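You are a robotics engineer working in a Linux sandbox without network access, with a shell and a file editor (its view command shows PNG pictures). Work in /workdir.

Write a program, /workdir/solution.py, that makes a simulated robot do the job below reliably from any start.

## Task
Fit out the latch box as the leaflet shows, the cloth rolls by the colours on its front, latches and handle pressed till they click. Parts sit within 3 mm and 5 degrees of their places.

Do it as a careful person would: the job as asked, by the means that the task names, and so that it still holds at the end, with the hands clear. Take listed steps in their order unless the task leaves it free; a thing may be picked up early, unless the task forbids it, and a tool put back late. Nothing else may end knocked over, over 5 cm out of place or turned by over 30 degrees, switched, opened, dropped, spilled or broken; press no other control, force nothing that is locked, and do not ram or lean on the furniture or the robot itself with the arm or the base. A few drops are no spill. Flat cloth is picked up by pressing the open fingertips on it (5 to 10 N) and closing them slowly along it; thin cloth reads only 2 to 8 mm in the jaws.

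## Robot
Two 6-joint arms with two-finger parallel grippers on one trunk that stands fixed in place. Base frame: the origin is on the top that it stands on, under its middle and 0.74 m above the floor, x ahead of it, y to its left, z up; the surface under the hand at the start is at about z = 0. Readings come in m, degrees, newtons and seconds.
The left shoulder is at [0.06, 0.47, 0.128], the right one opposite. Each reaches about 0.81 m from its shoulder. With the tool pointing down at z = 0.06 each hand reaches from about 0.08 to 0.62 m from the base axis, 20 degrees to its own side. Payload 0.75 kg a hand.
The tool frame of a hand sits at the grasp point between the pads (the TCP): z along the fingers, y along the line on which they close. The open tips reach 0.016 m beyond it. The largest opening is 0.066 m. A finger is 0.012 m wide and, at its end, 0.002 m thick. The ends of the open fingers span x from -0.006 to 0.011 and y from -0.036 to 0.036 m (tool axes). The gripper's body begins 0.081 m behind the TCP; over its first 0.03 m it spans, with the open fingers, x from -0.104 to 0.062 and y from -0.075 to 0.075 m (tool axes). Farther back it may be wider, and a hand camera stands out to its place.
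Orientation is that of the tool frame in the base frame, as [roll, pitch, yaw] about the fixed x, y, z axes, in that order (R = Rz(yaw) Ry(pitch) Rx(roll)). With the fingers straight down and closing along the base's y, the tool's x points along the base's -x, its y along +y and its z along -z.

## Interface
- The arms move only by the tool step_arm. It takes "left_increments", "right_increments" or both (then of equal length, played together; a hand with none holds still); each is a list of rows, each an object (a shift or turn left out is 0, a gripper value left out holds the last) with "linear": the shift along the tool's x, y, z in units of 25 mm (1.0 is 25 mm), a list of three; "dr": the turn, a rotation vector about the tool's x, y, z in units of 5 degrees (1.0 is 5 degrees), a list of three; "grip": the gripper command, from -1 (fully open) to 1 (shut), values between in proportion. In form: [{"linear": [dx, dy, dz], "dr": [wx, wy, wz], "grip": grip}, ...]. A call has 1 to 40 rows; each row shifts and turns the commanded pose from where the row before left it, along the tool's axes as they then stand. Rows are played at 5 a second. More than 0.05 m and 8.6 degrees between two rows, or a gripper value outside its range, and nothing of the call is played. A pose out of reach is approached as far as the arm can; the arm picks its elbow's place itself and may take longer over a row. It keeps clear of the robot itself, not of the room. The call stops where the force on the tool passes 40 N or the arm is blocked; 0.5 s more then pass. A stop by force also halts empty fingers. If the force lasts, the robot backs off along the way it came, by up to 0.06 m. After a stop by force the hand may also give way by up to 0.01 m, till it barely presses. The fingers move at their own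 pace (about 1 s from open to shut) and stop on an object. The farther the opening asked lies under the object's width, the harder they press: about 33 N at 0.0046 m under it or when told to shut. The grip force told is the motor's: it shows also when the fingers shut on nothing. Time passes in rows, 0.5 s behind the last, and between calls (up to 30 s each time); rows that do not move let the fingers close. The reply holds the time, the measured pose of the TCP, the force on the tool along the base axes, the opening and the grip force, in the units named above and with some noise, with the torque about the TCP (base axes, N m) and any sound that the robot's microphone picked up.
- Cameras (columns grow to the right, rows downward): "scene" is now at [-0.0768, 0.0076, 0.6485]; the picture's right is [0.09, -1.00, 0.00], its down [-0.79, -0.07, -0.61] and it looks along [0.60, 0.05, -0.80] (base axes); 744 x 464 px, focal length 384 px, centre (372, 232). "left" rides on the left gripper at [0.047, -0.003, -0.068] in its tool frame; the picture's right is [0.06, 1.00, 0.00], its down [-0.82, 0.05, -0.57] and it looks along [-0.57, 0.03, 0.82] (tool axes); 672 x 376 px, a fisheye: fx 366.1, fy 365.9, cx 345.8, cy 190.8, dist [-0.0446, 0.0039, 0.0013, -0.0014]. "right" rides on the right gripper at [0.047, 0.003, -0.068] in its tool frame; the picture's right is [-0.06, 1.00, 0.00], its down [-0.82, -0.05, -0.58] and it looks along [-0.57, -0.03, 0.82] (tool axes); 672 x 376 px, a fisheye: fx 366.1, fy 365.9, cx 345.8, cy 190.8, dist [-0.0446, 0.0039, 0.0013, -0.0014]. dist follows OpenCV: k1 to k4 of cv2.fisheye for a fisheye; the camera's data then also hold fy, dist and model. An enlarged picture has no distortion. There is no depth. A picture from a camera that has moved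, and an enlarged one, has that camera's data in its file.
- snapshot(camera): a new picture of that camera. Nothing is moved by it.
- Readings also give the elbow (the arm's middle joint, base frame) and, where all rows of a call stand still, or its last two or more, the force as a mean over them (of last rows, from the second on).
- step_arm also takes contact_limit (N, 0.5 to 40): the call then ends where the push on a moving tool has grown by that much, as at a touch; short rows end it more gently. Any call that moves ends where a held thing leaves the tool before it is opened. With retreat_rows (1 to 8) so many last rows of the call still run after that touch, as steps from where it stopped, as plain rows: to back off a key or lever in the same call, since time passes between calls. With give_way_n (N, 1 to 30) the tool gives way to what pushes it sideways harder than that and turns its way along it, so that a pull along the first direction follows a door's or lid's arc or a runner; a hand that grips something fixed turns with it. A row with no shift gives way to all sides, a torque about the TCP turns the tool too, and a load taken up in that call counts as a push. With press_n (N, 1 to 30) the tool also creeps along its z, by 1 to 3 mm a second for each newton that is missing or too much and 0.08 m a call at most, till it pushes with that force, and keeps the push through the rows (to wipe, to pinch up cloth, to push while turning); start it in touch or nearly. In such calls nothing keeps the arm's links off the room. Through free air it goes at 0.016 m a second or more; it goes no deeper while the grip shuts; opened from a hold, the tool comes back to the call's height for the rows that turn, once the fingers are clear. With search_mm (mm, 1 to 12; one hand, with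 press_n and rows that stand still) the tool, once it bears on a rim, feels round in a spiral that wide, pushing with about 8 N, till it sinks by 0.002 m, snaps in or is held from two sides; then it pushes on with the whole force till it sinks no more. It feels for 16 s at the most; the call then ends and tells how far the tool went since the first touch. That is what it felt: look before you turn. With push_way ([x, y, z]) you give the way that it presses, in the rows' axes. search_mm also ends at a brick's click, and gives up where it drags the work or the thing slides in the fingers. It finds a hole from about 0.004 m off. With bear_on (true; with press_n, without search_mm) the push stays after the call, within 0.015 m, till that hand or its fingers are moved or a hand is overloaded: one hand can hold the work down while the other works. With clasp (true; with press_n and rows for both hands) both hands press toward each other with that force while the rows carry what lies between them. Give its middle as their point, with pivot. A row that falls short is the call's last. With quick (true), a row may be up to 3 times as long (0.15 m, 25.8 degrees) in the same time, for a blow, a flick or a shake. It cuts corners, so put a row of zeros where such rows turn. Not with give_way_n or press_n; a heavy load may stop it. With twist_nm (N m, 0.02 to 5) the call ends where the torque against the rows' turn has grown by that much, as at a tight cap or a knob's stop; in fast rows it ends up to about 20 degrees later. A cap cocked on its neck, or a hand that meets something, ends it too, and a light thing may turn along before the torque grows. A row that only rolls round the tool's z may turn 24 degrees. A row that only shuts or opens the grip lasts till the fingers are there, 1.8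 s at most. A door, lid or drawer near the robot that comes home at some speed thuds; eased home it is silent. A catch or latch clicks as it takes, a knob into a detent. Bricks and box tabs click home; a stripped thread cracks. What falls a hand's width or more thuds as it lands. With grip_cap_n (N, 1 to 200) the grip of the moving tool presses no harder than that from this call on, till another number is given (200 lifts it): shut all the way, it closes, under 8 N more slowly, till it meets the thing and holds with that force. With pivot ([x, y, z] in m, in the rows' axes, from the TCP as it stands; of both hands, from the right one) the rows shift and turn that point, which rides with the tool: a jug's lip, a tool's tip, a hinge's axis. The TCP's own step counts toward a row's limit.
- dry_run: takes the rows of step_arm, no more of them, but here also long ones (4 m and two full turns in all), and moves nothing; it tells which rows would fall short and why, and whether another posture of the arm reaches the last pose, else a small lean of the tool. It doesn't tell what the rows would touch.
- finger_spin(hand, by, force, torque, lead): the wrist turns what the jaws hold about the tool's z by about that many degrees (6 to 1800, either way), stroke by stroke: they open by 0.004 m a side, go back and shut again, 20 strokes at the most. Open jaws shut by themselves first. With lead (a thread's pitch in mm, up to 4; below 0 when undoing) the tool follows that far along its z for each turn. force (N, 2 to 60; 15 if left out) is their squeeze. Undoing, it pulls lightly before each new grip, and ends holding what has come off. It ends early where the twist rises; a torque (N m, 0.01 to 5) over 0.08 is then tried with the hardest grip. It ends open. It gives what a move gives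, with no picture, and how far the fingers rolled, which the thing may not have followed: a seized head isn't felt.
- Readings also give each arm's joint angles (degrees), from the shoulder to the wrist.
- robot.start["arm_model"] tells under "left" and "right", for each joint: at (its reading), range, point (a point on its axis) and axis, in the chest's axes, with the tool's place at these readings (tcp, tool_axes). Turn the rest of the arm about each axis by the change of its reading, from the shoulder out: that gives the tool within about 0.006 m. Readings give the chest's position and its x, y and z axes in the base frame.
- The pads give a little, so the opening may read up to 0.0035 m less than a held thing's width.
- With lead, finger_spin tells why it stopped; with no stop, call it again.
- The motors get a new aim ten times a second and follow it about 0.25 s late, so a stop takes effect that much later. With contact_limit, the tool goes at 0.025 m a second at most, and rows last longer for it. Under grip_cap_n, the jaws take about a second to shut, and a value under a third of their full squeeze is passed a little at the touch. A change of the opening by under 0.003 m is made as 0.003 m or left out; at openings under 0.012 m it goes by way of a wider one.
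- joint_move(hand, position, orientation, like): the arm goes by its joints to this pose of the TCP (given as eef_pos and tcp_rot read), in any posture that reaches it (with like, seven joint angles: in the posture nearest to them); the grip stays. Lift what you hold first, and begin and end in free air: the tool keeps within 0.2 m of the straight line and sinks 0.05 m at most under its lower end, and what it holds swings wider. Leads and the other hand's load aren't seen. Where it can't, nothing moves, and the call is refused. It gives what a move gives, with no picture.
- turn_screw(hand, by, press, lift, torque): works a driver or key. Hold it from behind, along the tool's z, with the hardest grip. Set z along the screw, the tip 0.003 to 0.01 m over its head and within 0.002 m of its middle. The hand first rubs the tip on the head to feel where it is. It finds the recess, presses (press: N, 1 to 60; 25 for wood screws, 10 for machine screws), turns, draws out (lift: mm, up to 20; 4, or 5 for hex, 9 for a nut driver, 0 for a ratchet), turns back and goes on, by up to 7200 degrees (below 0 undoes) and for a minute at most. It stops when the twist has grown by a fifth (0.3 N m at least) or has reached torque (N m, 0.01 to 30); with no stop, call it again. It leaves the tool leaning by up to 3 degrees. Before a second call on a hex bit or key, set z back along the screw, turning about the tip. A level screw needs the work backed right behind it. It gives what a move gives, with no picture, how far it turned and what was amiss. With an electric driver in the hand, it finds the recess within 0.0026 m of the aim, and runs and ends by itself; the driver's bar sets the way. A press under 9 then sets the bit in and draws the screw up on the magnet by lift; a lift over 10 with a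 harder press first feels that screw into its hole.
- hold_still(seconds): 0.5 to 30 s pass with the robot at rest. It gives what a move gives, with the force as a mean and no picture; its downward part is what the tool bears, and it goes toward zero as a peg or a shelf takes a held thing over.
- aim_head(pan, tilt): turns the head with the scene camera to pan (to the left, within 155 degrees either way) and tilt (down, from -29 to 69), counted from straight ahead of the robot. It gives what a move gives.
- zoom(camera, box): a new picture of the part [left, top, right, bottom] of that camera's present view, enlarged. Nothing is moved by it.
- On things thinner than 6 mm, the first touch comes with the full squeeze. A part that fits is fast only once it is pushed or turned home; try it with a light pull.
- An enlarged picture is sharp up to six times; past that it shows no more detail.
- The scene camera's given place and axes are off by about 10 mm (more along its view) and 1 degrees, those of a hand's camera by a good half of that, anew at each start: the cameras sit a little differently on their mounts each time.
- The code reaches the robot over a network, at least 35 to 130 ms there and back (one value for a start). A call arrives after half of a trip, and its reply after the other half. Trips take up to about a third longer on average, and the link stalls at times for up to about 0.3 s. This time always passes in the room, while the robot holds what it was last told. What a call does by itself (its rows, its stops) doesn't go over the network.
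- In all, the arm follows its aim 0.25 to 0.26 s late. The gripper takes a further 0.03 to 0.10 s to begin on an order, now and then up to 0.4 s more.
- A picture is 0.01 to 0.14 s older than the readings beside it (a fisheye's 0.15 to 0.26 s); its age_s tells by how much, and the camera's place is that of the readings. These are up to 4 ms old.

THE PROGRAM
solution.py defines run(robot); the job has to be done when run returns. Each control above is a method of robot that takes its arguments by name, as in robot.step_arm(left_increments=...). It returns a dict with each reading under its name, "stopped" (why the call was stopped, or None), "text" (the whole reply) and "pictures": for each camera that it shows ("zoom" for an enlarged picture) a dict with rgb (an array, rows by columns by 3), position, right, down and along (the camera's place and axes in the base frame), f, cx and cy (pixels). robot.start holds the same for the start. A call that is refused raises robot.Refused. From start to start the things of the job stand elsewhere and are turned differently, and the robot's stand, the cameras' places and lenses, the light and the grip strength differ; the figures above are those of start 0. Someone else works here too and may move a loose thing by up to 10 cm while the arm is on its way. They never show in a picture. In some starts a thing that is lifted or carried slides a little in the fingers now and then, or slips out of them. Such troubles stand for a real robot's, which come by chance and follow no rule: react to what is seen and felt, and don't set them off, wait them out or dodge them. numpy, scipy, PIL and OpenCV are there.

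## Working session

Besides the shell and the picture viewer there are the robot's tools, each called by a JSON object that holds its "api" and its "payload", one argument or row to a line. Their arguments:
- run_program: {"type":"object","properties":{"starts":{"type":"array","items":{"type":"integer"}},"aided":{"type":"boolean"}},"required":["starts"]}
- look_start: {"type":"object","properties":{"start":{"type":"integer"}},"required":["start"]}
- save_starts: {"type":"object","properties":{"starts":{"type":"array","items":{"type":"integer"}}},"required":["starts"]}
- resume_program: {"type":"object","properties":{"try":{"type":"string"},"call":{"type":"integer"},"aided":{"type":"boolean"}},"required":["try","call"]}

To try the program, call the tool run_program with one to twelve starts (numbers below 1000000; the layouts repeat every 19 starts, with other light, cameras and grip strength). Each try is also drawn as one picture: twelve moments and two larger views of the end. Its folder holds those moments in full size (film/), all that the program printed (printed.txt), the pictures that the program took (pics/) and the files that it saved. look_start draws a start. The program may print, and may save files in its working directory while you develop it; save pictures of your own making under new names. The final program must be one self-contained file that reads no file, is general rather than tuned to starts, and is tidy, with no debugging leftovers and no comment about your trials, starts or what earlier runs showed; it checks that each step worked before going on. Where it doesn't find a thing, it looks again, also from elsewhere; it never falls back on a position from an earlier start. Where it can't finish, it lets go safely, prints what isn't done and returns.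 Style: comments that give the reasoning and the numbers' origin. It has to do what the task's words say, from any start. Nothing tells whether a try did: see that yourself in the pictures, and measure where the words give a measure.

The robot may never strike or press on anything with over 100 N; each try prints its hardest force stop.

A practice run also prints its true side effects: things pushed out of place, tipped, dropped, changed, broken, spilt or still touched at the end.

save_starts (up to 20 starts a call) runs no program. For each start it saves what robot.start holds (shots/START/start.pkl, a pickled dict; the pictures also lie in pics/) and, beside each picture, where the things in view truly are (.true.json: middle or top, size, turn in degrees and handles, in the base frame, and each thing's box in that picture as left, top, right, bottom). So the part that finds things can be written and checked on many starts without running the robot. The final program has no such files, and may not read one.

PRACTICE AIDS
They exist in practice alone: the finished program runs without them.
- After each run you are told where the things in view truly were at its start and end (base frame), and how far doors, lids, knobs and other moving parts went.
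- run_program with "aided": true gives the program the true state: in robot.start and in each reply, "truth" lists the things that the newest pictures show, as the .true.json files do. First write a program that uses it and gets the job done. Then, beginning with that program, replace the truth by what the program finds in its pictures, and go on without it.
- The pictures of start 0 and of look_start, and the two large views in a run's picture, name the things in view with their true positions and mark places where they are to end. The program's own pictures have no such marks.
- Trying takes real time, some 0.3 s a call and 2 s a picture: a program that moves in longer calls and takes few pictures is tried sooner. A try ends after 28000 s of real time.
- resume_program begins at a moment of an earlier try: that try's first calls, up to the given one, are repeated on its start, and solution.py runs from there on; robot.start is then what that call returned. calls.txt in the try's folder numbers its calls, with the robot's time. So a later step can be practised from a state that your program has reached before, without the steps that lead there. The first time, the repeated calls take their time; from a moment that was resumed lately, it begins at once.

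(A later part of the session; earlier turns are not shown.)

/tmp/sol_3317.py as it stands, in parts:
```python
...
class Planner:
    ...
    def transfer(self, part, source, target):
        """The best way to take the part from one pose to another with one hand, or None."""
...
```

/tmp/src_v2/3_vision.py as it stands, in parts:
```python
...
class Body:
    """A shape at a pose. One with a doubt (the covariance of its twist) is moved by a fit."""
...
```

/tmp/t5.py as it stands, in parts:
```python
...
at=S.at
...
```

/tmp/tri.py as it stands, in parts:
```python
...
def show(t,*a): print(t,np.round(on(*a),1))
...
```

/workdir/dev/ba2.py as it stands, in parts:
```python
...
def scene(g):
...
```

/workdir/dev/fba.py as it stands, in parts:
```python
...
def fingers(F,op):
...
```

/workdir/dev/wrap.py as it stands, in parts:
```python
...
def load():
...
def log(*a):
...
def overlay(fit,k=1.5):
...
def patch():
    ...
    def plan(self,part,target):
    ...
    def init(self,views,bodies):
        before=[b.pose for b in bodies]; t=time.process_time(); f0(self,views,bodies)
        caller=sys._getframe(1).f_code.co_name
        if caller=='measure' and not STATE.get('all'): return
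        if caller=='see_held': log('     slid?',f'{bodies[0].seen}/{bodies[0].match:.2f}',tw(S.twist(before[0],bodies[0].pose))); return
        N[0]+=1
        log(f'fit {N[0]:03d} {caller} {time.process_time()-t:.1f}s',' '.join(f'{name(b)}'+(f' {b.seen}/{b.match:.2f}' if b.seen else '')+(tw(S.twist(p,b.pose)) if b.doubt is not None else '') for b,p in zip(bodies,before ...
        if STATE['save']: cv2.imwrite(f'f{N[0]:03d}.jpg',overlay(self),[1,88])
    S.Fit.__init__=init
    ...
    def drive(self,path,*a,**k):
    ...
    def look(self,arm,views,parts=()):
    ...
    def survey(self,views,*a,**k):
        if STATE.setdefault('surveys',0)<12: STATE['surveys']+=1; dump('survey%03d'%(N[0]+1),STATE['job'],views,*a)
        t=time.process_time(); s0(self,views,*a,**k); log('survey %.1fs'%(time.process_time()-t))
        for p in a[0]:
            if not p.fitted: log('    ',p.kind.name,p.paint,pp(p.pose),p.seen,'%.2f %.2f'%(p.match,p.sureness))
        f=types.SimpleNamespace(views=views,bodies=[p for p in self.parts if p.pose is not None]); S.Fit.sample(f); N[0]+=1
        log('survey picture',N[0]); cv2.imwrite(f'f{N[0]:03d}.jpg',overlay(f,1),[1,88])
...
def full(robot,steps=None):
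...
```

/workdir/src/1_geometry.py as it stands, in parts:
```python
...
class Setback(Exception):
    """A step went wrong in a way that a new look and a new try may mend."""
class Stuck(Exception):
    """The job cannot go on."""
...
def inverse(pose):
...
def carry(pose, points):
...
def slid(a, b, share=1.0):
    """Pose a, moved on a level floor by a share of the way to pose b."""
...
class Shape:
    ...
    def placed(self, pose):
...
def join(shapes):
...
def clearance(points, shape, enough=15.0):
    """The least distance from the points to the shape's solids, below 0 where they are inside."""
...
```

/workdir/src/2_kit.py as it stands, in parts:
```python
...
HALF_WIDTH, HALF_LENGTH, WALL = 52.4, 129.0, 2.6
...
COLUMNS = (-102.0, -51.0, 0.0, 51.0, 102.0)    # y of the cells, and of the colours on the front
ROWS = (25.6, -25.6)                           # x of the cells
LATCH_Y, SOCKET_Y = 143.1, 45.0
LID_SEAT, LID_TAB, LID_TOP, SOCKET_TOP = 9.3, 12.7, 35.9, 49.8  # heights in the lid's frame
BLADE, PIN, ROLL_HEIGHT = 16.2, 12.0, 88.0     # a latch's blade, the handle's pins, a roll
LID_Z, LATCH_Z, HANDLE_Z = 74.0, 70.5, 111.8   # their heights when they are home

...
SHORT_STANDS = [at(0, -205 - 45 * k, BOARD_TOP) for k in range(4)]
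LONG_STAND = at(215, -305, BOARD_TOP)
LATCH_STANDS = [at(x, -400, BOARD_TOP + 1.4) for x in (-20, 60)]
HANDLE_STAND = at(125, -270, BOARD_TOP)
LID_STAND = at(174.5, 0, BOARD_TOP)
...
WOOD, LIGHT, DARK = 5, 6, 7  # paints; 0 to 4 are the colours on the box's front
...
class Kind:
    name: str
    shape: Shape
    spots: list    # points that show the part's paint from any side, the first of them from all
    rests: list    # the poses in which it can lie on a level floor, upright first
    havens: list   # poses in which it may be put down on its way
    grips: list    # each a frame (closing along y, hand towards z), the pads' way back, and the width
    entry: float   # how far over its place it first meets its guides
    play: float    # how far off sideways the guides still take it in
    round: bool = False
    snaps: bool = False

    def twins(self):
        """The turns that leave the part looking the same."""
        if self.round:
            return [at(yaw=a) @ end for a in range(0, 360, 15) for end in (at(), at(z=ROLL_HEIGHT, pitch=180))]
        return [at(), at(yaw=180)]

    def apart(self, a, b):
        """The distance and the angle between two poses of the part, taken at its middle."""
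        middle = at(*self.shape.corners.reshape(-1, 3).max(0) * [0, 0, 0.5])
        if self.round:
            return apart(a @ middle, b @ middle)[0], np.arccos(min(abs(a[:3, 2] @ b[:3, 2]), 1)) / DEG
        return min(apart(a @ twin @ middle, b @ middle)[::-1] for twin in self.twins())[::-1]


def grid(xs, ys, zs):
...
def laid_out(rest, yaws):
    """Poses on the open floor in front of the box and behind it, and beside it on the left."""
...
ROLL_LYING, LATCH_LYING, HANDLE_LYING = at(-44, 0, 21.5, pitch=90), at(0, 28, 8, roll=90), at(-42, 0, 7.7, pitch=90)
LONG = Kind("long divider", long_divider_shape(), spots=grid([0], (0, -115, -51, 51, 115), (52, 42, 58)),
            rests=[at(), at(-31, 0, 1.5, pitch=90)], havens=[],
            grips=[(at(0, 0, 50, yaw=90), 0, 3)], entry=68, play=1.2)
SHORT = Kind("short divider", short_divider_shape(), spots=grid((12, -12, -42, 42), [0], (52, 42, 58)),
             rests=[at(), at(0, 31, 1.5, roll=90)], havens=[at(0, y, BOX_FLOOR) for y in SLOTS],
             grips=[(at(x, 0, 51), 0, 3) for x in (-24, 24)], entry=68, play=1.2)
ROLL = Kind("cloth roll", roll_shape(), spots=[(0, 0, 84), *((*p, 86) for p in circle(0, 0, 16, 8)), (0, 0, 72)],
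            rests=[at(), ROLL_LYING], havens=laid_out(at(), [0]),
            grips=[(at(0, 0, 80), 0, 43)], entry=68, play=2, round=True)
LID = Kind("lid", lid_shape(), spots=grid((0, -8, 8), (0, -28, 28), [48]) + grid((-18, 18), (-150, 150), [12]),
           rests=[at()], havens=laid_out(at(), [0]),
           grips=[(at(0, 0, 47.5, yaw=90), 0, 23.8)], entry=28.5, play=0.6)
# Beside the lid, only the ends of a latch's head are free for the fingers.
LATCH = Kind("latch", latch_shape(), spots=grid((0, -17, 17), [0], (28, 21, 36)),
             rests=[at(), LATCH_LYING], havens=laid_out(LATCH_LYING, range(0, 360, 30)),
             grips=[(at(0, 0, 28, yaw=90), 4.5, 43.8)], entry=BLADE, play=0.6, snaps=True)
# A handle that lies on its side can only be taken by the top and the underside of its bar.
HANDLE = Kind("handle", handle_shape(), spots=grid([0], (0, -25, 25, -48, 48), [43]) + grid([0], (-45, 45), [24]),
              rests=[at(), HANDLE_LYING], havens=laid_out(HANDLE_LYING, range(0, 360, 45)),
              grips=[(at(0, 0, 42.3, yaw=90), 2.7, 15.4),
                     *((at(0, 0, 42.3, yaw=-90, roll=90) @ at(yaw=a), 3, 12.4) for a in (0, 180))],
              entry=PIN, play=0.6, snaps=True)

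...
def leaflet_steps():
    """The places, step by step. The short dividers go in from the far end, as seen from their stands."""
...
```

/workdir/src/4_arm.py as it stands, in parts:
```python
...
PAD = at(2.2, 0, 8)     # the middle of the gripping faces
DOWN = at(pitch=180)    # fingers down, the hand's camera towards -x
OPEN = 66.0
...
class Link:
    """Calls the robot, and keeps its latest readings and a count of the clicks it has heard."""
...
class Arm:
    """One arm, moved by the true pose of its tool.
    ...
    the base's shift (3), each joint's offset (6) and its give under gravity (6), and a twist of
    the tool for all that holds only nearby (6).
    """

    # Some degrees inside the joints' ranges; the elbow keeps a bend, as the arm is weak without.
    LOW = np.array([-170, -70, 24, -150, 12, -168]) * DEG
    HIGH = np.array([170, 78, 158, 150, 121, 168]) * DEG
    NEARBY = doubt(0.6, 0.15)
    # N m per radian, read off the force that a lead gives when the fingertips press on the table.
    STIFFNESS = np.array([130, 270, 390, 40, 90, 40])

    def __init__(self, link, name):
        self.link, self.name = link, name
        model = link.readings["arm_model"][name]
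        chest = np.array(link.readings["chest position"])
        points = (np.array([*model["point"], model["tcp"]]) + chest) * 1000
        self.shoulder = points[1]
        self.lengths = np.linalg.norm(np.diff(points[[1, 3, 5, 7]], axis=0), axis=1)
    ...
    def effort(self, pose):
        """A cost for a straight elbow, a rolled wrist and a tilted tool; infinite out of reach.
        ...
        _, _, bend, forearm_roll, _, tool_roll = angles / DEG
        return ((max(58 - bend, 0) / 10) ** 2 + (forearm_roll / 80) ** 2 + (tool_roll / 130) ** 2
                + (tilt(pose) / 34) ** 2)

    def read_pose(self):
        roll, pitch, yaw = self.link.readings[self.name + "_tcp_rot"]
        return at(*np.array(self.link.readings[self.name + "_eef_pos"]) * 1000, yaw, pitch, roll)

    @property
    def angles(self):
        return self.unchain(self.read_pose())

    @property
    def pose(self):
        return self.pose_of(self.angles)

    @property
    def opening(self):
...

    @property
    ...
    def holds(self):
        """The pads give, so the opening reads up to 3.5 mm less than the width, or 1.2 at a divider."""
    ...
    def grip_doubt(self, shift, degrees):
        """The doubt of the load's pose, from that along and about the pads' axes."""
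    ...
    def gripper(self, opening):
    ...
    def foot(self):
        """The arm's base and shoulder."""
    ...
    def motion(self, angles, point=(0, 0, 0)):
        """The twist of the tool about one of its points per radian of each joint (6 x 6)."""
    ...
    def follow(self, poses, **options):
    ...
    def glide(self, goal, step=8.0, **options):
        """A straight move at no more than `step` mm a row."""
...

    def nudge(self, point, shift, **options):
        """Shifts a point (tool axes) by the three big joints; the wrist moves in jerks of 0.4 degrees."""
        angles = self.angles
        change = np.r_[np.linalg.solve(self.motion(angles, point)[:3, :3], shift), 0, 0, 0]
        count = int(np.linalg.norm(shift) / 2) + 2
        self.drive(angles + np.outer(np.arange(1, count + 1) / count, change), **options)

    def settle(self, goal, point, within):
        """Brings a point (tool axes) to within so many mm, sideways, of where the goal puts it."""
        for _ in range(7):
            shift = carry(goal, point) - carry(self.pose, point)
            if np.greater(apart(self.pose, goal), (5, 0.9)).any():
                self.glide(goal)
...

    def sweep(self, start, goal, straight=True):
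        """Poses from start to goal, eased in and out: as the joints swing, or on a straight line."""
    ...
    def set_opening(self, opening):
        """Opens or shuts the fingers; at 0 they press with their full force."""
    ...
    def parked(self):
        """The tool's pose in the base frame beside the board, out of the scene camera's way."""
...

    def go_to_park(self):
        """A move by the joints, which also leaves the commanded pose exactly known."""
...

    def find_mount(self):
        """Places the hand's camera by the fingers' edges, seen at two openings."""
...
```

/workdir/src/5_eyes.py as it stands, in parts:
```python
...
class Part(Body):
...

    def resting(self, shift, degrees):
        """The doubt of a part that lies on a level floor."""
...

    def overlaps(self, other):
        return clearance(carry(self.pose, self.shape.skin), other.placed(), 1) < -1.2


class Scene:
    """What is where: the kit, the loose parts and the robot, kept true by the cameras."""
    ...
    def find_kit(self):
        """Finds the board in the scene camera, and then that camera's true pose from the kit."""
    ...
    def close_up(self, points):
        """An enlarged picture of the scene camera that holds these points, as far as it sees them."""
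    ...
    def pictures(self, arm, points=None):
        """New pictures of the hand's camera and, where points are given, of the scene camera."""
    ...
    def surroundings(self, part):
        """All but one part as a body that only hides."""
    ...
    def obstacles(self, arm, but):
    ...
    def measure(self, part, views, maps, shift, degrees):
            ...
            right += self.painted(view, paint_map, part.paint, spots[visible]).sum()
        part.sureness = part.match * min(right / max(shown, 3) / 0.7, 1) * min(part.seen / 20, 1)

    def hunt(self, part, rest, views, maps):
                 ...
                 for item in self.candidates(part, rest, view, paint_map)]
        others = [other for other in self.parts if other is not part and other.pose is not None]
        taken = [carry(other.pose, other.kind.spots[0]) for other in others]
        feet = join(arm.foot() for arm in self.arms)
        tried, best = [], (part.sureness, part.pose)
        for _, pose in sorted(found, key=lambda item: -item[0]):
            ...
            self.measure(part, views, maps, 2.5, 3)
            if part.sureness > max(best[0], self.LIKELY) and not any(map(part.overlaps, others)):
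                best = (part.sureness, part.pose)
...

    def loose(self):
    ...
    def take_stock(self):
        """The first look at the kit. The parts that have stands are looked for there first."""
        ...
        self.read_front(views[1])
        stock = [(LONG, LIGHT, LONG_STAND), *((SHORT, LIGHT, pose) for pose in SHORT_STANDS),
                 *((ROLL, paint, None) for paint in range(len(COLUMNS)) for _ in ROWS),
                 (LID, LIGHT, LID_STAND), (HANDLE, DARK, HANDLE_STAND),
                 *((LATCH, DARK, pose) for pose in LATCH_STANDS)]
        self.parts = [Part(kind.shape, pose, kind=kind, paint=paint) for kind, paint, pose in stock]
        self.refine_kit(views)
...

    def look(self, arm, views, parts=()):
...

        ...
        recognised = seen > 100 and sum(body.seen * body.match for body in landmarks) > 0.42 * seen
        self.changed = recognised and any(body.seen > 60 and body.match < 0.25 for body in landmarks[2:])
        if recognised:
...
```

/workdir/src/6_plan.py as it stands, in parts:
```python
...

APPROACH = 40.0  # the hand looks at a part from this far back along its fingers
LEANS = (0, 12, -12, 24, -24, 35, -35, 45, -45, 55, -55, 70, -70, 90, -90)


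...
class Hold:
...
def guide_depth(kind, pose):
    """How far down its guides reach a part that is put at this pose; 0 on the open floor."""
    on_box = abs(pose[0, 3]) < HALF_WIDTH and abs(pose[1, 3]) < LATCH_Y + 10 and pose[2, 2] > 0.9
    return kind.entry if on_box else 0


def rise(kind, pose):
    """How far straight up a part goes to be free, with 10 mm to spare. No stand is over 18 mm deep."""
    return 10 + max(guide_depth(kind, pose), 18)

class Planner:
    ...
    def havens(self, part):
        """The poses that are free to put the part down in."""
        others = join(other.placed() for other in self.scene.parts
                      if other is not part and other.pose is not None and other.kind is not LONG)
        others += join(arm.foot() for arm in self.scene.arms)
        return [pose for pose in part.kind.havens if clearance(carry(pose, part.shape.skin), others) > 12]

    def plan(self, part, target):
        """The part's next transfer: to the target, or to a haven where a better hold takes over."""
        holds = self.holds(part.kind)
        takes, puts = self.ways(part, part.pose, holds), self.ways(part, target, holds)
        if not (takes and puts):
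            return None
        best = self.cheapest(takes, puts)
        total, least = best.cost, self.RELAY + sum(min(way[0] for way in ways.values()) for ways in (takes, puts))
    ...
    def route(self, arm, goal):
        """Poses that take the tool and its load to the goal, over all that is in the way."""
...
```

```bash
cd /workdir && python - <<'E'
def sub(f,a,b,n=1):
    s=open(f).read(); assert s.count(a)>=1,(f,a); open(f,'w').write(s.replace(a,b) if n==0 else s.replace(a,b,n))
k='src/2_kit.py'
sub(k,"74.0, 70.5, 111.8","74.0, 70.5, 113.0")
sub(k,"BLADE, PIN, ROLL_HEIGHT = 16.2, 12.0, 88.0 ","BLADE, PIN, ROLL_HEIGHT = 16.2, 11.5, 88.0 ")
sub(k,'''    havens: list   # poses in which it may be put down on its way
''','''    stands: list   # its poses in its stands on the board
    havens: list   # other poses in which it may be put down on its way
''')
sub(k,'''    snaps: bool = False

''','''    snaps: bool = False
    clarity: float = 1.0  # the share of its edges that pictures show, against an opaque part's

''')
sub(k,"rests=[at(), at(-31, 0, 1.5, pitch=90)], havens=[],","rests=[at(), at(-31, 0, 1.5, pitch=90)], stands=[LONG_STAND], havens=[],")
sub(k,"rests=[at(), at(0, 31, 1.5, roll=90)], havens=","rests=[at(), at(0, 31, 1.5, roll=90)], stands=SHORT_STANDS, havens=")
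sub(k,"rests=[at(), ROLL_LYING], havens=","rests=[at(), ROLL_LYING], stands=[], havens=")
sub(k,"rests=[at()], havens=laid_out(at(), [0]),","rests=[at()], stands=[], havens=laid_out(at(), [0]),")
sub(k,"entry=28.5, play=0.6)","entry=28.5, play=0.8, clarity=0.68)")
sub(k,"# Beside the lid, only the ends of a latch's head are free for the fingers.","# Beside the lid, only the ends of a latch's head are free for the fingers. Where something stands\n# too near those, the latch is first moved by its faces or, lying, by its top and its tip.")
sub(k,"rests=[at(), LATCH_LYING], havens=","rests=[at(), LATCH_LYING], stands=LATCH_STANDS, havens=")
sub(k,"grips=[(at(0, 0, 28, yaw=90), 4.5, 43.8)], entry=BLADE, play=0.6, snaps=True)","""grips=[(at(0, 0, 28, yaw=90), 4.5, 43.8), (at(0, 0, 28), 4.5, 16),
                    *((at(0, 0, 20, roll=90) @ at(yaw=a), 1, 40) for a in (0, 180))],
             entry=BLADE, play=0.8, snaps=True)""")
sub(k,"rests=[at(), HANDLE_LYING], havens=","rests=[at(), HANDLE_LYING], stands=[HANDLE_STAND], havens=")
sub(k,"entry=PIN, play=0.6","entry=PIN, play=0.8")

a='src/4_arm.py'
sub(a,'''    # N m per radian, read off the force that a lead gives when the fingertips press on the table.
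    STIFFNESS = np.array([130, 270, 390, 40, 90, 40])''','''    # N m per radian, from the force that is read when a lead presses the tool on something.
    STIFFNESS = np.array([90, 180, 260, 27, 60, 27])''')
sub(a,'''    @property
    def push(self):
        """The force with which the tool presses down, by the motors' torques."""
        return self.link.readings[self.name + "_force"][2]

''','')
sub(a,'''    def nudge(self, point, shift, **options):
        """Shifts a point (tool axes) by the three big joints; the wrist moves in jerks of 0.4 degrees."""
        angles = self.angles
        change = np.r_[np.linalg.solve(self.motion(angles, point)[:3, :3], shift), 0, 0, 0]
        count = int(np.linalg.norm(shift) / 2) + 2
        self.drive(angles + np.outer(np.arange(1, count + 1) / count, change), **options)
''','''    def trace(self, point, shifts, **options):
        """Moves a point (tool axes) by the three big joints; the wrist moves in jerks of 0.4 degrees."""
        angles = self.angles
        changes = np.linalg.solve(self.motion(angles, point)[:3, :3], shifts.T).T
        self.drive(angles + np.pad(changes, ((0, 0), (0, 3))), **options)

    def nudge(self, point, shift, **options):
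        self.trace(point, np.linspace(0 * shift, shift, int(np.linalg.norm(shift) / 2) + 3)[1:], **options)

    def feel(self, point, shift, radius):
        """Shifts a point that bears on a rim, and circles it as it sinks so that it finds the hole."""
        share = np.linspace(0, 1, 21)[1:, None]
        circling = radius * np.sin(np.pi * share) * np.sin(4 * np.pi * share + [0, np.pi / 2, 0]) * [1, 1, 0]
        self.trace(point, shift * np.minimum(share * [6, 6, 2], 1) + circling, free=False)
''')
sub(a,'''        for _ in range(7):
            shift''','''        for _ in range(6):
            shift''')
sub(a,"(5, 0.9)).any()","(5, 1.1)).any()")

e='src/5_eyes.py'
sub(e,'''    def resting(self, shift, degrees):''','''    @property
    def agreement(self):
        """How well its edges lay on the pictures' in the last fit: about 0.9 at its true pose."""
        return self.match / self.kind.clarity

    def resting(self, shift, degrees):''')
sub(e,'''    def overlaps(self, other):
        return clearance(carry(self.pose, self.shape.skin), other.placed(), 1) < -1.2
''','''    def overlaps(self, shape):
        return clearance(carry(self.pose, self.shape.skin), shape, 1) < -1.5
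''')
sub(e,"part.sureness = part.match * min(","part.sureness = min(part.agreement, 1) * min(")
sub(e,'''        others = [other for other in self.parts if other is not part and other.pose is not None]
        taken = [carry(other.pose, other.kind.spots[0]) for other in others]
''','''        taken = [carry(other.pose, other.kind.spots[0])
                 for other in self.parts if other is not part and other.pose is not None]
''')
sub(e,"and not any(map(part.overlaps, others)):","and not part.overlaps(self.surroundings(part).shape):")
sub(e,'''        stock = [(LONG, LIGHT, LONG_STAND), *((SHORT, LIGHT, pose) for pose in SHORT_STANDS),
                 *((ROLL, paint, None) for paint in range(len(COLUMNS)) for _ in ROWS),
                 (LID, LIGHT, LID_STAND), (HANDLE, DARK, HANDLE_STAND),
                 *((LATCH, DARK, pose) for pose in LATCH_STANDS)]
''','''        stock = [*((kind, LIGHT, pose) for kind in (LONG, SHORT) for pose in kind.stands),
                 *((ROLL, paint, None) for paint in range(len(COLUMNS)) for _ in ROWS), (LID, LIGHT, LID_STAND),
                 *((kind, DARK, pose) for kind in (HANDLE, LATCH) for pose in kind.stands)]
''')
sub(e,"any(body.seen > 60 and body.match < 0.25 for body in landmarks[2:])","any(body.seen > 60 and body.match < 0.2 for body in landmarks[2:])")

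p='src/6_plan.py'
sub(p,'''    on_box = abs(pose[0, 3]) < HALF_WIDTH and abs(pose[1, 3]) < LATCH_Y + 10 and pose[2, 2] > 0.9
    return kind.entry if on_box else 0


def rise(kind, pose):
    """How far straight up a part goes to be free, with 10 mm to spare. No stand is over 18 mm deep."""
    return 10 + max(guide_depth(kind, pose), 18)''','''    if any(np.less(kind.apart(pose, stand), 5).all() for stand in kind.stands):
        return STAND_DEPTH
    on_box = abs(pose[0, 3]) < HALF_WIDTH and abs(pose[1, 3]) < LATCH_Y + 10 and pose[2, 2] > 0.9
    return kind.entry if on_box else 0


def rise(kind, pose):
    """How far straight up a part goes to be free of its guides and of the stands, with room to spare."""
    return 12 + max(guide_depth(kind, pose), STAND_DEPTH)''')
sub(p,"APPROACH = 40.0  # the hand looks at a part from this far back along its fingers\n","APPROACH = 40.0  # the hand looks at a part from this far back along its fingers\nSTAND_DEPTH = 16.0\n")
sub(p,'''        others = join(other.placed() for other in self.scene.parts
                      if other is not part and other.pose is not None and other.kind is not LONG)
        others += join(arm.foot() for arm in self.scene.arms)
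        return [pose for pose in part.kind.havens if clearance(carry(pose, part.shape.skin), others) > 12]
''','''        others = join(other.placed() for other in self.scene.parts
                      if other is not part and other.pose is not None and other.kind is not LONG)
        others += join(arm.foot() for arm in self.scene.arms)
        return [pose for pose in part.kind.havens + part.kind.stands
                if clearance(carry(pose, part.shape.skin), others) > 12]

    def aside(self, arm):
        """The best pose to put the held part down in as it is held now, if there is one."""
        hold = Hold(arm, inverse(arm.grip), arm.width)
        ways = [way for haven in self.havens(arm.load) for way in self.ways(arm.load, haven, [hold]).values()]
        return min(ways, key=lambda way: way[0] + apart(way[1], arm.load.pose)[0] / 200, default=(0, None))[1]
''')
E
cat > src/7_job.py <<'E'
# -------------------------------------------------------------------------------------- the job

class Job:
    # Where each hand looks at the kit before it works: x, y towards its side, z, heading inwards.
    LOOKOUTS = [(60, 240, 235, 90), (-40, 130, 215, 45), (-30, 310, 200, 15), (110, 330, 190, 60), (0, 200, 230, 70)]
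    # Where it looks for parts that the scene camera does not show.
    SEARCHES = [(x, y, 190, heading) for y in (400, 260, 110) for x, heading in ((-40, 0), (100, 20), (60, 100))]
    TOLERANCE = (2.5, 4.0)  # the task's 3 mm and 5 degrees, less the error of a measurement
    PATIENCE = 12           # moves and setbacks in a row that fill no place

    def __init__(self, robot):
        self.link = Link(robot)
        self.arms = [Arm(self.link, name) for name in ("right", "left")]
        self.scene = Scene(self.link, self.arms)
        self.planner = Planner(self.scene)
        self.steps = leaflet_steps()
        self.attempts = 0
        self.wary = True  # till the kit has been looked over anew, any doubt is a reason to do that

    # ---- getting about and looking

    def prepare(self):
        for arm in self.arms:
            arm.go_to_park()
        for arm in self.arms:
            arm.find_mount()
        self.scene.find_kit()
        self.scene.take_stock()
        for arm in self.arms[::-1]:
            self.calibrate(arm)
            self.park(arm)

    @staticmethod
    def lookout(arm, x, y, z, heading):
        side = np.sign(arm.shoulder[1])
        return at(x, side * y, z, yaw=-side * heading) @ DOWN

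    def calibrate(self, arm):
        """Learns the arm's errors from high up, where some centimetres of them do no harm."""
        good = 0
        for pose in (self.lookout(arm, *lookout) for lookout in self.LOOKOUTS):
            if good < 4 and arm.effort(pose) < np.inf:
                arm.follow(arm.sweep(arm.pose, pose))
                good += self.scene.look(arm, self.scene.pictures(arm))
        if good < 3:
            raise Stuck(f"the {arm.name} hand's camera does not recognise the kit")

    def travel(self, arm, goal):
        for other in self.arms:
            if other is not arm:
                self.park(other)
        arm.follow(self.planner.route(arm, goal))

    def park(self, arm):
        if not arm.is_parked():
            arm.follow(self.planner.route(arm, arm.base @ arm.parked()))

    def search(self, kind):
        """Looks for the lost parts of a kind with the hands' cameras."""
        for arm, lookout in itertools.product(self.arms, self.SEARCHES):
            lost = [part for part in self.scene.loose() if part.kind is kind and part.sureness < Scene.CERTAIN]
            pose = self.lookout(arm, *lookout)
            if lost and arm.effort(pose) < 5:
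                self.travel(arm, pose)
                views = self.scene.pictures(arm)
                self.scene.look(arm, views)
                self.scene.survey(views, lost)

    def recover(self, kind):
        """Takes the hands away and finds the loose parts anew, at least those of one kind."""
        views = []
        for arm in self.arms:
            if arm.load:
                self.put_aside(arm)
            if not arm.is_parked():
                views = self.scene.pictures(arm)
                if not self.scene.look(arm, views):
                    views = []
                self.park(arm)
        self.scene.survey([self.scene.close_up(tile) for tile in Scene.TILES] + views, self.scene.loose())
        self.search(kind)
        self.wary = False

    def around(self, part, pose, margin):
        """Points that frame a close-up of a part at a pose."""
        points = carry(pose, part.shape.skin)
        return np.r_[points - margin, points + margin]

    def see_resting(self, arm, part, margin=None, least=0.55):
        """Finds the part where it should stand; with a margin round it, in the scene camera too."""
        part.doubt = part.resting(1.5, 1.5)
        self.scene.look(arm, self.scene.pictures(arm, margin and self.around(part, part.pose, margin)), [part])
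        if part.agreement < least:
            raise Setback(f"the {part.kind.name} is not where it was")

    def see_held(self, arm):
        """Finds the part in the fingers: where it was, or where a slide explains the pictures better."""
        part = arm.load
        if not arm.holds():
            raise Setback(f"the {part.kind.name} has slipped out of the fingers")
        part.pose = arm.pose @ arm.grip
        views = self.scene.pictures(arm, self.around(part, part.pose, 30))
        part.doubt = arm.grip_doubt((0.6, 0.3, 0.6), (0.5, 0.6, 0.5))
        lids = [other for other in self.scene.parts if other.kind is LID and other.fitted]
        for lid in lids:
            lid.doubt = lid.resting(0.3, 0.1)
        self.scene.look(arm, views, [part, *lids])
        for shift, degrees in ((3, 3), (8, 15)):
            trial = Body(part.shape, part.pose, arm.grip_doubt((shift, 0.4, shift), (1, degrees, 1)))
            Fit(views, [trial, self.scene.surroundings(part)])
            if trial.match > part.match + 0.08 and trial.seen > 0.7 * part.seen:
                part.pose, part.match = trial.pose, trial.match
            if part.agreement > 0.75:
                break
        if part.agreement < 0.6:
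            raise Setback(f"the {part.kind.name} is not seen in the fingers")
        arm.grip = inverse(arm.pose) @ part.pose

    # ---- handling a part

    def grasp(self, part, transfer):
        hold, arm, part.pose = transfer.hold, transfer.hold.arm, transfer.source
        arm.set_opening(hold.opening)
        self.travel(arm, part.pose @ hold.pose @ at(z=-APPROACH))
        self.see_resting(arm, part, 70, least=0.7 if self.wary else 0.6)
        if self.scene.changed and self.wary:
            raise Setback("a part near the hand has been moved")
        arm.settle(part.pose @ hold.pose @ at(z=-22), PAD[:3, 3], 1.2)
        try:
            arm.glide(part.pose @ hold.pose)
            self.see_resting(arm, part)
            arm.settle(part.pose @ hold.pose, PAD[:3, 3], 0.8)
            arm.set_opening(0)
            arm.load, arm.width, arm.grip = part, hold.width, inverse(arm.pose) @ part.pose
            arm.grip[1, 3] = inverse(hold.pose)[1, 3]  # the fingers centre it
            if not arm.holds():
                raise Setback(f"the fingers missed the {part.kind.name}")
        except Setback:
            self.let_go(arm, hold.opening)
            raise

    def let_go(self, arm, opening):
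        arm.load = None
        arm.set_opening(opening)
        arm.glide(arm.pose @ at(z=-APPROACH))

    def put(self, arm, target):
        """Sets the held part down at the target, sighting it over its guides first."""
        part, kind, depth = arm.load, arm.load.kind, guide_depth(arm.load.kind, target)

        def over(height):
            return at(z=height) @ target @ inverse(arm.grip)

        def way_to(height):
            return target[:3, 3] + [0, 0, height] - (arm.pose @ arm.grip)[:3, 3]

        def height():
            return -way_to(0)[2]

        def sink(level):
            """Lowers the part to a height. Where it stays behind, it has landed on a rim."""
            if height() - level > 12:
                arm.glide(over(level), step=4, free=False)
            else:
                arm.nudge(arm.grip[:3, 3], way_to(level), free=False)
            for radius in (1.0, 1.5, 2.0):
                if height() < level + 2.5:
                    return
                self.see_held(arm)
                arm.feel(arm.grip[:3, 3], way_to(max(height() - 6, level)), radius)
                level = max(level, height() - 1 if height() < stalled - 3 else level)
            raise Setback(f"the {kind.name} does not go in")

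        if np.greater(apart(arm.pose @ arm.grip, target), (5, 8)).any():
            self.travel(arm, over(depth + 14))
            self.see_held(arm)
            skin = carry(over(0), arm.gripper(arm.opening + 4).skin)
            if arm.effort(over(0)) == np.inf or clearance(skin, self.scene.obstacles(arm, but=part)) < -0.5:
                raise Setback(f"the {kind.name} has slid too far in the fingers")
            if depth:
                arm.settle(over(depth + 5), arm.grip[:3, 3], 1.5 * kind.play)
                self.see_held(arm)
                arm.settle(over(depth + 3), arm.grip[:3, 3], 0.6 * kind.play)
        stalls = 0
        while height() > 5.5:
            # The first 8 mm of the guides are entered by a move of their own, as they are the hard part.
            level = depth - 8 if depth and height() > depth - 4 else max(height() - 18, 3)
            if height() - level > 13:
                arm.glide(over(level), step=4, free=False)
            else:
                arm.nudge(arm.grip[:3, 3], way_to(level), free=False)
            if height() > level + 2.5:
                stalls += 1
                if stalls > 3:
                    raise Setback(f"the {kind.name} does not go in")
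                self.see_held(arm)
                arm.feel(arm.grip[:3, 3], way_to(max(height() - 6, level)), radius=0.5 + 0.5 * stalls)
        if depth and not kind.snaps:
            # Just over the floor of its place it is free to be centred.
            self.see_held(arm)
            arm.settle(over(3), arm.grip[:3, 3], 0.7)
        arm.nudge(arm.grip[:3, 3], way_to(0), free=False, force=2)
        self.see_held(arm)
        if np.greater(kind.apart(part.pose, target), np.add(self.TOLERANCE, kind.snaps)).any():
            raise Setback(f"the {kind.name} does not sit right")

    def persist(self, arm, target, tries=3):
        """Puts the held part at the target, drawing it back and trying again if need be."""
        for left in range(tries)[::-1]:
            try:
                return self.put(arm, target)
            except Setback as setback:
                if not arm.holds():
                    raise
                arm.glide(at(z=8) @ arm.pose, free=False)
                if not left:
                    raise
                print(f"Trying again: {setback}.")

    def release(self, arm, target):
        """Lets go of the part at the target, and sees that it stays there."""
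        part = arm.load
        self.let_go(arm, min(arm.width + 10, OPEN))
        if not (part.kind.snaps and guide_depth(part.kind, target)):
            part.pose = slid(target, part.pose)  # it has settled on the floor of its place
        self.see_resting(arm, part, 30)

    def put_aside(self, arm):
        """Frees a hand whose part has fallen or will not go where it should."""
        if not arm.holds():
            arm.load.pose, arm.load = None, None
            return
        haven = self.planner.aside(arm)
        if haven is None:
            raise Stuck(f"the {arm.load.kind.name} cannot be put down as it is held")
        self.persist(arm, haven)
        self.release(arm, haven)

    def press(self, arm):
        """Pushes the held part home, harder each time, and gives whether it clicked."""
        clicks, angles = self.link.clicks, arm.angles
        try:
            for force in (12, 16, 19, 22, 25, 28):  # push fits take up to 24 N
                if self.link.clicks == clicks:
                    arm.drive([angles] * 2, free=False, force=force)
        except Setback as stop:
            print(f"While pressing: {stop}.")
        arm.drive([arm.angles] * 2, free=False)
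        self.see_held(arm)
        return self.link.clicks > clicks

    # ---- the leaflet's steps

    def target(self, place):
        """The handle goes by the lid, and a latch by the lid's and the box's slots together."""
        pose = self.scene.box.pose @ place.pose
        for lid in (part for part in self.scene.parts if part.kind is LID and part.fitted):
            by_lid = min((lid.pose @ twin @ at(z=-LID_Z) @ place.pose for twin in LID.twins()),
                         key=lambda other: apart(other, pose)[1])
            pose = slid(pose, by_lid, 0.5 if place.kind is LATCH else 1)
        return pose

    def sits(self, place, part):
        return part.pose is not None and np.less(
            part.kind.apart(part.pose, self.scene.box.pose @ place.pose), self.TOLERANCE).all()

    def advance(self, places):
        """Brings one part to, or nearer to, the first of these places for which there is a way."""
        for place in places:
            target = self.target(place)
            parts = [part for part in self.scene.loose()
                     if (part.kind, part.paint) == (place.kind, place.paint) and part.pose is not None]
            for part in sorted(parts, key=lambda part: apart(part.pose, target)[0]):
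                if part.sureness < Scene.CERTAIN and self.wary:
                    raise Setback(f"the {part.kind.name} has not been seen clearly")
                if transfer := self.planner.plan(part, target):
                    return self.fit(place, part, transfer)
        raise Setback(f"no part for {places[0].name} is found or within reach")

    def fit(self, place, part, transfer):
        arm, kind = transfer.hold.arm, part.kind
        regrip = np.less(apart(transfer.source, transfer.target), (5, 8)).all()
        self.grasp(part, transfer)
        if not regrip:
            arm.glide(at(z=rise(kind, part.pose)) @ arm.pose)
        self.persist(arm, transfer.target)
        home = kind.apart(transfer.target, self.target(place))[0] < 5
        if home and kind.snaps:
            # A leaning or stretched arm pushes badly; then the part is taken again with a better hold.
            home = (regrip or arm.effort(arm.pose) < 1.8) and self.press(arm)
        self.release(arm, transfer.target)
        if home and self.sits(place, part):
            place.part, part.fitted, self.attempts, self.wary = part, True, 0, True

    def inspect(self, kinds):
        """Looks at the fitted parts of these kinds with the hands away, and opens each place that is amiss."""
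        for arm in self.arms:
            self.park(arm)
        places = [place for step in self.steps for place in step if place.kind in kinds and place.part]
        view = self.scene.close_up(grid((-60, 60), (-165, 165), (10, 165)))
        self.scene.survey([view], [place.part for place in places])
        for place in places:
            if not self.sits(place, place.part):
                place.part.fitted, place.part = False, None
        if not all(place.part for place in places):
            raise Setback("a part that was fitted is no longer in its place")

    def open_places(self):
        return [[place for place in step if place.part is None] for step in self.steps]

    def work(self):
        upset = False
        while True:
            places = next(filter(None, self.open_places()), None)
            try:
                if upset and places:
                    self.recover(places[0].kind)
                upset = False
                if not places:
                    return self.inspect([LID, LATCH, HANDLE])
                if places[0].kind is LID and self.wary:
                    self.inspect([ROLL])
                self.advance(places)
            except Setback as setback:
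                print(f"Setback: {setback}.")
                upset = True
            self.attempts += 1
            if self.attempts > self.PATIENCE:
                raise Stuck("too many tries have failed")


def run(robot):
    job = Job(robot)
    job.prepare()
    job.work()
E
python - <<'E'
f='/workdir/src/7_job.py'; s=open(f).read()
i=s.index('        def sink(level):'); j=s.index('        if np.greater(apart(arm.pose @ arm.grip, target), (5, 8)).any():')
open(f,'w').write(s[:i]+s[j:])
f='/workdir/src/4_arm.py'; s=open(f).read()
s=s.replace('''    def go_to_park(self):''','''    def is_parked(self):
        return apart(self.pose, self.base @ self.parked())[0] < 60

    def go_to_park(self):''')
open(f,'w').write(s)
f='/workdir/dev/wrap.py'; s=open(f).read()
s=s.replace("            if not p.fitted: log('    ',p.kind.name","            log('    ',p.kind.name")
s=s.replace("""        if STATE['save']: cv2.imwrite(f'f{N[0]:03d}.jpg',overlay(self),[1,88])""","""        if STATE['save']: cv2.imwrite(f'f{N[0]:03d}.jpg',overlay(self),[1,80])""")
open(f,'w').write(s)
E
cat > solution.py <<'E'
import sys; sys.path.insert(0,'/workdir/dev')
from wrap import *
def run(robot): full(robot)
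E
python /tmp/t5.py 008_start7,008_start4; df -h /workdir | tail -1; du -sh runs
```

```text
008_start7 []
   short divider left cost 0.6 (0.0 76.5 14.0 | 0.0 0.0 0.0) tilt 0 0 [-71.  39.  69.   0.  72. -70.] [-69.  30.  83.   0.  67. -68.] 0.9s
   cloth roll left cost 3.4 (25.6 -102.0 14.0 | 0.0 0.0 -75.0) tilt 35 35 [-37.   6. 118. -14.  21.  20.] [-70.  43.  64.  -6.  39.   9.] 2.0s
   latch right cost 6.6 (-145.0 -178.0 8.0 | -90.0 0.0 0.0) tilt 55 35 [ 45.  28. 113. -35.  85. 154.] [86. 41. 86. -2. 88. -3.] 17.0s
   latch left cost 6.4 (0.0 143.1 70.5 | 0.0 0.0 0.0) tilt 35 55 [-86.  51.  66.  -5.  28.   8.] [-41.   6. 130. -88.  39. -59.] 6.7s
   handle right cost 12.7 (0.0 0.0 113.0 | 0.0 0.0 0.0) tilt 24 90 [  2.  19. 115.  34.  42. -93.] [  93.   36.  101. -105.   76.   49.] 11.3s
008_start4 ['latch']
   short divider right cost 1.4 (0.0 -76.5 14.0 | 0.0 0.0 180.0) tilt 12 12 [56. 31. 84. 10. 72. 52.] [ 78.  43.  63. -12.  72. -98.] 1.5s
   short divider left cost 0.6 (0.0 76.5 14.0 | 0.0 0.0 0.0) tilt 0 0 [-72.  39.  70.   0.  72. -72.] [-64.  14. 106.   0.  60. -64.] 0.9s
   short divider right cost 1.3 (0.0 -76.5 14.0 | 0.0 0.0 180.0) tilt 12 12 [53. 25. 93. 10. 70. 48.] [ 78.  43.  63. -12.  72. -98.] 0.9s
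   short divider left cost 0.6 (0.0 25.5 14.0 | 0.0 0.0 0.0) tilt 0 0 [-72.  39.  70.   0.  72. -72.] [-67.  22.  96.   0.  62. -68.] 0.8s
   short divider left cost 0.6 (0.0 -25.5 14.0 | 0.0 0.0 0.0) tilt 0 0 [-72.  39.  70.   0.  72. -72.] [-70.  30.  84.   0.  66. -70.] 0.7s
   handle right cost 3.1 (0.0 0.0 113.0 | 0.0 0.0 0.0) tilt 35 35 [ 54.  11. 121. -51.  35.  90.] [ 69.  36.  63.  16.  49. -28.] 0.6s
/dev/vda        252G  4.0G   78G   5% /
2.2G	runs
```

{"api": "run_program", "payload": {
  "starts": [4,6,12,14],
  "aided": true
}}

```text
start 4: the program ran to its end; ended at 3768 s after 1205 calls; force stops 0; side effects: none; picture: runs/018_start4/film.png
truly, at the start (base frame, m): long divider middle [0.456, -0.211, 0.041], turned -90.0 degrees; short divider middle [0.241, -0.111, 0.041], turned -90.0 degrees; short divider middle [0.241, -0.156, 0.041], turned -90.0 degrees; short divider middle [0.241, -0.201, 0.041], turned -90.0 degrees; short divider middle [0.241, -0.246, 0.041], turned -90.0 degrees; blue cloth roll middle [0.29, 0.319, 0.054], turned -90.0 degrees; blue cloth roll middle [0.213, 0.489, 0.054], turned -90.0 degrees; pink cloth roll middle [0.444, 0.489, 0.054], turned -90.0 degrees; pink cloth roll middle [0.367, 0.489, 0.054], turned -90.0 degrees; green cloth roll middle [0.213, 0.319, 0.054], turned -90.0 degrees; green cloth roll middle [0.419, 0.434, 0.054], turned -143.0 degrees; yellow cloth roll middle [0.338, 0.438, 0.054], turned 53.0 degrees; yellow cloth roll middle [0.29, 0.489, 0.054], turned -90.0 degrees; purple cloth roll middle [0.444, 0.319, 0.054], turned -90.0 degrees; purple cloth roll middle [0.367, 0.319, 0.054], turned -90.0 degrees; clear lid middle [0.416, 0.094, 0.035], turned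 -90.0 degrees
truly, at the end (base frame, m): long divider middle [0.241, 0.094, 0.045], turned -90.0 degrees; short divider middle [0.242, 0.171, 0.045], turned -90.0 degrees; short divider middle [0.241, 0.12, 0.045], turned -90.0 degrees; short divider middle [0.241, 0.069, 0.045], turned -90.0 degrees; short divider middle [0.241, 0.018, 0.045], turned -90.0 degrees; blue cloth roll middle [0.267, 0.197, 0.058], turned -105.0 degrees; blue cloth roll middle [0.215, 0.198, 0.058], turned -151.0 degrees; pink cloth roll middle [0.216, 0.146, 0.058], turned -136.0 degrees; pink cloth roll middle [0.267, 0.146, 0.058], turned -151.0 degrees; green cloth roll middle [0.267, 0.095, 0.058], turned -105.0 degrees; green cloth roll middle [0.217, 0.095, 0.058], turned 156.0 degrees; yellow cloth roll middle [0.268, 0.044, 0.058], turned 8.0 degrees; yellow cloth roll middle [0.215, 0.045, 0.058], turned -150.0 degrees; purple cloth roll middle [0.215, -0.008, 0.058], turned -120.0 degrees; purple cloth roll middle [0.267, -0.008, 0.058], turned -105.0 degrees; clear lid middle [0.242, 0.094, 0.099], turned -90.0 degrees
82 Setback: the long divider is not where it was.
1309 Setback: no part for the left latch is found or within reach.
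1543 Setback: no part for the left latch is found or within reach.
1779 Setback: no part for the left latch is found or within reach.
2005 Setback: no part for the left latch is found or within reach.
2223 Setback: no part for the left latch is found or within reach.
2439 Setback: no part for the left latch is found or within reach.
2661 Setback: no part for the left latch is found or within reach.
2884 Setback: no part for the left latch is found or within reach.
3104 Setback: no part for the left latch is found or within reach.
3330 Setback: no part for the left latch is found or within reach.
3553 Setback: no part for the left latch is found or within reach.
3768 Setback: no part for the left latch is found or within reach.
                   ~~~~~~~~^^
  File "/tmp/sol_4476.py", line 1828, in work
    raise Stuck("too many tries have failed")
sol.Stuck: too many tries have failed

start 6: the program ran to its end; ended at 1026 s after 217 calls; force stops 0; side effects: none; picture: runs/018_start6/film.png
truly, at the start (base frame, m): long divider middle [0.456, -0.311, 0.041], turned -90.0 degrees; short divider middle [0.241, -0.211, 0.041], turned -90.0 degrees; short divider middle [0.241, -0.256, 0.041], turned -90.0 degrees; short divider middle [0.241, -0.301, 0.041], turned -90.0 degrees; short divider middle [0.241, -0.346, 0.041], turned -90.0 degrees; blue cloth roll middle [0.273, 0.218, 0.054], turned -15.0 degrees; blue cloth roll middle [0.183, 0.388, 0.054], turned -78.0 degrees; pink cloth roll middle [0.444, 0.389, 0.054], turned -90.0 degrees; pink cloth roll middle [0.367, 0.389, 0.054], turned -90.0 degrees; green cloth roll middle [0.213, 0.219, 0.054], turned -90.0 degrees; green cloth roll middle [0.444, 0.304, 0.054], turned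 -90.0 degrees; yellow cloth roll middle [0.367, 0.304, 0.054], turned -90.0 degrees; yellow cloth roll middle [0.29, 0.389, 0.054], turned -90.0 degrees; purple cloth roll middle [0.444, 0.219, 0.054], turned -90.0 degrees; purple cloth roll middle [0.367, 0.219, 0.054], turned -90.0 degrees; clear lid middle [0.416, -0.006, 0.035], turned -90.0 degrees
truly, at the end (base frame, m): long divider middle [0.456, -0.311, 0.041], turned -90.0 degrees; short divider middle [0.241, -0.211, 0.041], turned -90.0 degrees; short divider middle [0.241, -0.256, 0.041], turned -90.0 degrees; short divider middle [0.241, -0.301, 0.041], turned -90.0 degrees; short divider middle [0.241, -0.346, 0.041], turned -90.0 degrees; blue cloth roll middle [0.273, 0.218, 0.054], turned -15.0 degrees; blue cloth roll middle [0.183, 0.388, 0.054], turned -78.0 degrees; pink cloth roll middle [0.444, 0.389, 0.054], turned -90.0 degrees; pink cloth roll middle [0.367, 0.389, 0.054], turned -90.0 degrees; green cloth roll middle [0.213, 0.219, 0.054], turned -90.0 degrees; green cloth roll middle [0.444, 0.304, 0.054], turned -90.0 degrees; yellow cloth roll middle [0.367, 0.304, 0.054], turned -90.0 degrees; yellow cloth roll middle [0.29, 0.389, 0.054], turned -90.0 degrees; purple cloth roll middle [0.444, 0.219, 0.054], turned -90.0 degrees; purple cloth roll middle [0.367, 0.219, 0.054], turned -90.0 degrees; clear lid middle [0.416, -0.006, 0.035], turned -90.0 degrees
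82 Setback: the long divider is not where it was.
107 Setback: the long divider is not where it was.
170 Setback: no part for the long divider is found or within reach.
239 Setback: no part for the long divider is found or within reach.
308 Setback: no part for the long divider is found or within reach.
378 Setback: no part for the long divider is found or within reach.
498 Setback: the long divider is not where it was.
621 Setback: the long divider is not where it was.
724 Setback: the long divider is not where it was.
789 Setback: no part for the long divider is found or within reach.
891 Setback: the long divider is not where it was.
956 Setback: no part for the long divider is found or within reach.
1026 Setback: no part for the long divider is found or within reach.
                   ~~~~~~~~^^
  File "/tmp/sol_4452.py", line 1828, in work
    raise Stuck("too many tries have failed")
sol.Stuck: too many tries have failed

start 12: the program ran to its end; ended at 971 s after 550 calls; force stops 0; side effects: cb short2 is still touched; picture: runs/018_start12/film.png
truly, at the start (base frame, m): long divider middle [0.456, -0.211, 0.041], turned -90.0 degrees; short divider middle [0.241, -0.111, 0.041], turned -90.0 degrees; short divider middle [0.241, -0.156, 0.041], turned -90.0 degrees; short divider middle [0.241, -0.201, 0.041], turned -90.0 degrees; short divider middle [0.241, -0.246, 0.041], turned -90.0 degrees; blue cloth roll middle [0.29, 0.319, 0.054], turned -90.0 degrees; blue cloth roll middle [0.213, 0.489, 0.054], turned -90.0 degrees; pink cloth roll middle [0.444, 0.489, 0.054], turned -90.0 degrees; pink cloth roll middle [0.367, 0.489, 0.054], turned -90.0 degrees; green cloth roll middle [0.213, 0.319, 0.054], turned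 -90.0 degrees; green cloth roll middle [0.444, 0.404, 0.054], turned -90.0 degrees; yellow cloth roll middle [0.367, 0.404, 0.054], turned -90.0 degrees; yellow cloth roll middle [0.29, 0.489, 0.054], turned -90.0 degrees; purple cloth roll middle [0.444, 0.319, 0.054], turned -90.0 degrees; purple cloth roll middle [0.367, 0.319, 0.054], turned -90.0 degrees; clear lid middle [0.416, 0.094, 0.035], turned -90.0 degrees
truly, at the end (base frame, m): long divider middle [0.24, 0.093, 0.045], turned -90.0 degrees; short divider middle [0.24, 0.17, 0.045], turned 90.0 degrees; short divider middle [0.24, 0.119, 0.045], turned 90.0 degrees; short divider middle [0.246, -0.112, 0.074], turned 91.0 degrees; short divider middle [0.241, -0.246, 0.041], turned -90.0 degrees; blue cloth roll middle [0.29, 0.319, 0.054], turned -90.0 degrees; blue cloth roll middle [0.213, 0.489, 0.054], turned -90.0 degrees; pink cloth roll middle [0.444, 0.489, 0.054], turned -90.0 degrees; pink cloth roll middle [0.367, 0.489, 0.054], turned -90.0 degrees; green cloth roll middle [0.213, 0.319, 0.054], turned -90.0 degrees; green cloth roll middle [0.444, 0.404, 0.054], turned -90.0 degrees; yellow cloth roll middle [0.367, 0.404, 0.054], turned -90.0 degrees; yellow cloth roll middle [0.29, 0.489, 0.054], turned -90.0 degrees; purple cloth roll middle [0.444, 0.319, 0.054], turned -90.0 degrees; purple cloth roll middle [0.367, 0.319, 0.054], turned -90.0 degrees; clear lid middle [0.416, 0.094, 0.035], turned -90.0 degrees
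79 Setback: the long divider is not where it was.
234 Trying again: the short divider does not go in.
235 Trying again: no clear way was found for the hand.
258 Setback: the short divider is not seen in the fingers.
260 Trying again: no clear way was found for the hand.
275 Trying again: the short divider is not seen in the fingers.
280 Setback: the short divider is not seen in the fingers.
286 Trying again: the short divider is not seen in the fingers.
292 Trying again: the short divider is not seen in the fingers.
330 Setback: the short divider does not go in.
682 Trying again: the short divider does not go in.
722 Trying again: the short divider does not go in.
726 Setback: the short divider has slid too far in the fingers.
777 Trying again: the short divider does not go in.
783 Trying again: the short divider has slid too far in the fingers.
788 Setback: the short divider has slid too far in the fingers.
901 Trying again: the short divider does not go in.
939 Trying again: the short divider does not go in.
944 Setback: the short divider has slid too far in the fingers.
958 Trying again: the short divider is not seen in the fingers.
964 Trying again: the short divider has slid too far in the fingers.
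971 Setback: the short divider has slid too far in the fingers.
 1734, in put_aside
    raise Stuck(f"the {arm.load.kind.name} cannot be put down as it is held")
sol.Stuck: the short divider cannot be put down as it is held

start 14: the program ran to its end; ended at 668 s after 360 calls; force stops 0; side effects: cb short2 is still touched; picture: runs/018_start14/film.png
truly, at the start (base frame, m): long divider middle [0.456, -0.311, 0.041], turned -90.0 degrees; short divider middle [0.241, -0.211, 0.041], turned -90.0 degrees; short divider middle [0.241, -0.256, 0.041], turned -90.0 degrees; short divider middle [0.241, -0.301, 0.041], turned -90.0 degrees; short divider middle [0.241, -0.346, 0.041], turned -90.0 degrees; blue cloth roll middle [0.29, 0.219, 0.054], turned -90.0 degrees; blue cloth roll middle [0.213, 0.389, 0.054], turned -90.0 degrees; pink cloth roll middle [0.444, 0.389, 0.054], turned -90.0 degrees; pink cloth roll middle [0.367, 0.389, 0.054], turned -90.0 degrees; green cloth roll middle [0.213, 0.219, 0.054], turned -90.0 degrees; green cloth roll middle [0.444, 0.304, 0.054], turned -90.0 degrees; yellow cloth roll middle [0.367, 0.304, 0.054], turned -90.0 degrees; yellow cloth roll middle [0.29, 0.389, 0.054], turned -90.0 degrees; purple cloth roll middle [0.444, 0.219, 0.054], turned -90.0 degrees; purple cloth roll middle [0.367, 0.219, 0.054], turned -90.0 degrees; clear lid middle [0.366, 0.027, 0.035], turned 89.0 degrees
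truly, at the end (base frame, m): long divider middle [0.242, -0.003, 0.045], turned -90.0 degrees; short divider middle [0.242, 0.072, 0.045], turned 90.0 degrees; short divider middle [0.242, 0.021, 0.045], turned 90.0 degrees; short divider middle [0.239, -0.211, 0.078], turned -90.0 degrees; short divider middle [0.241, -0.346, 0.041], turned -90.0 degrees; blue cloth roll middle [0.29, 0.219, 0.054], turned -90.0 degrees; blue cloth roll middle [0.213, 0.389, 0.054], turned -90.0 degrees; pink cloth roll middle [0.444, 0.389, 0.054], turned -90.0 degrees; pink cloth roll middle [0.367, 0.389, 0.054], turned -90.0 degrees; green cloth roll middle [0.213, 0.219, 0.054], turned -90.0 degrees; green cloth roll middle [0.444, 0.304, 0.054], turned -90.0 degrees; yellow cloth roll middle [0.367, 0.304, 0.054], turned -90.0 degrees; yellow cloth roll middle [0.29, 0.389, 0.054], turned -90.0 degrees; purple cloth roll middle [0.444, 0.219, 0.054], turned -90.0 degrees; purple cloth roll middle [0.367, 0.219, 0.054], turned -90.0 degrees; clear lid middle [0.366, 0.027, 0.035], turned 89.0 degrees
329 Trying again: the short divider does not go in.
370 Trying again: the short divider does not go in.
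416 Setback: the short divider does not go in.
595 Trying again: the short divider does not go in.
643 Trying again: the short divider does not go in.
648 Setback: the short divider has slid too far in the fingers.
656 Trying again: the short divider has slid too far in the fingers.
662 Trying again: the short divider has slid too far in the fingers.
668 Setback: the short divider has slid too far in the fingers.
 1734, in put_aside
    raise Stuck(f"the {arm.load.kind.name} cannot be put down as it is held")
sol.Stuck: the short divider cannot be put down as it is held
```

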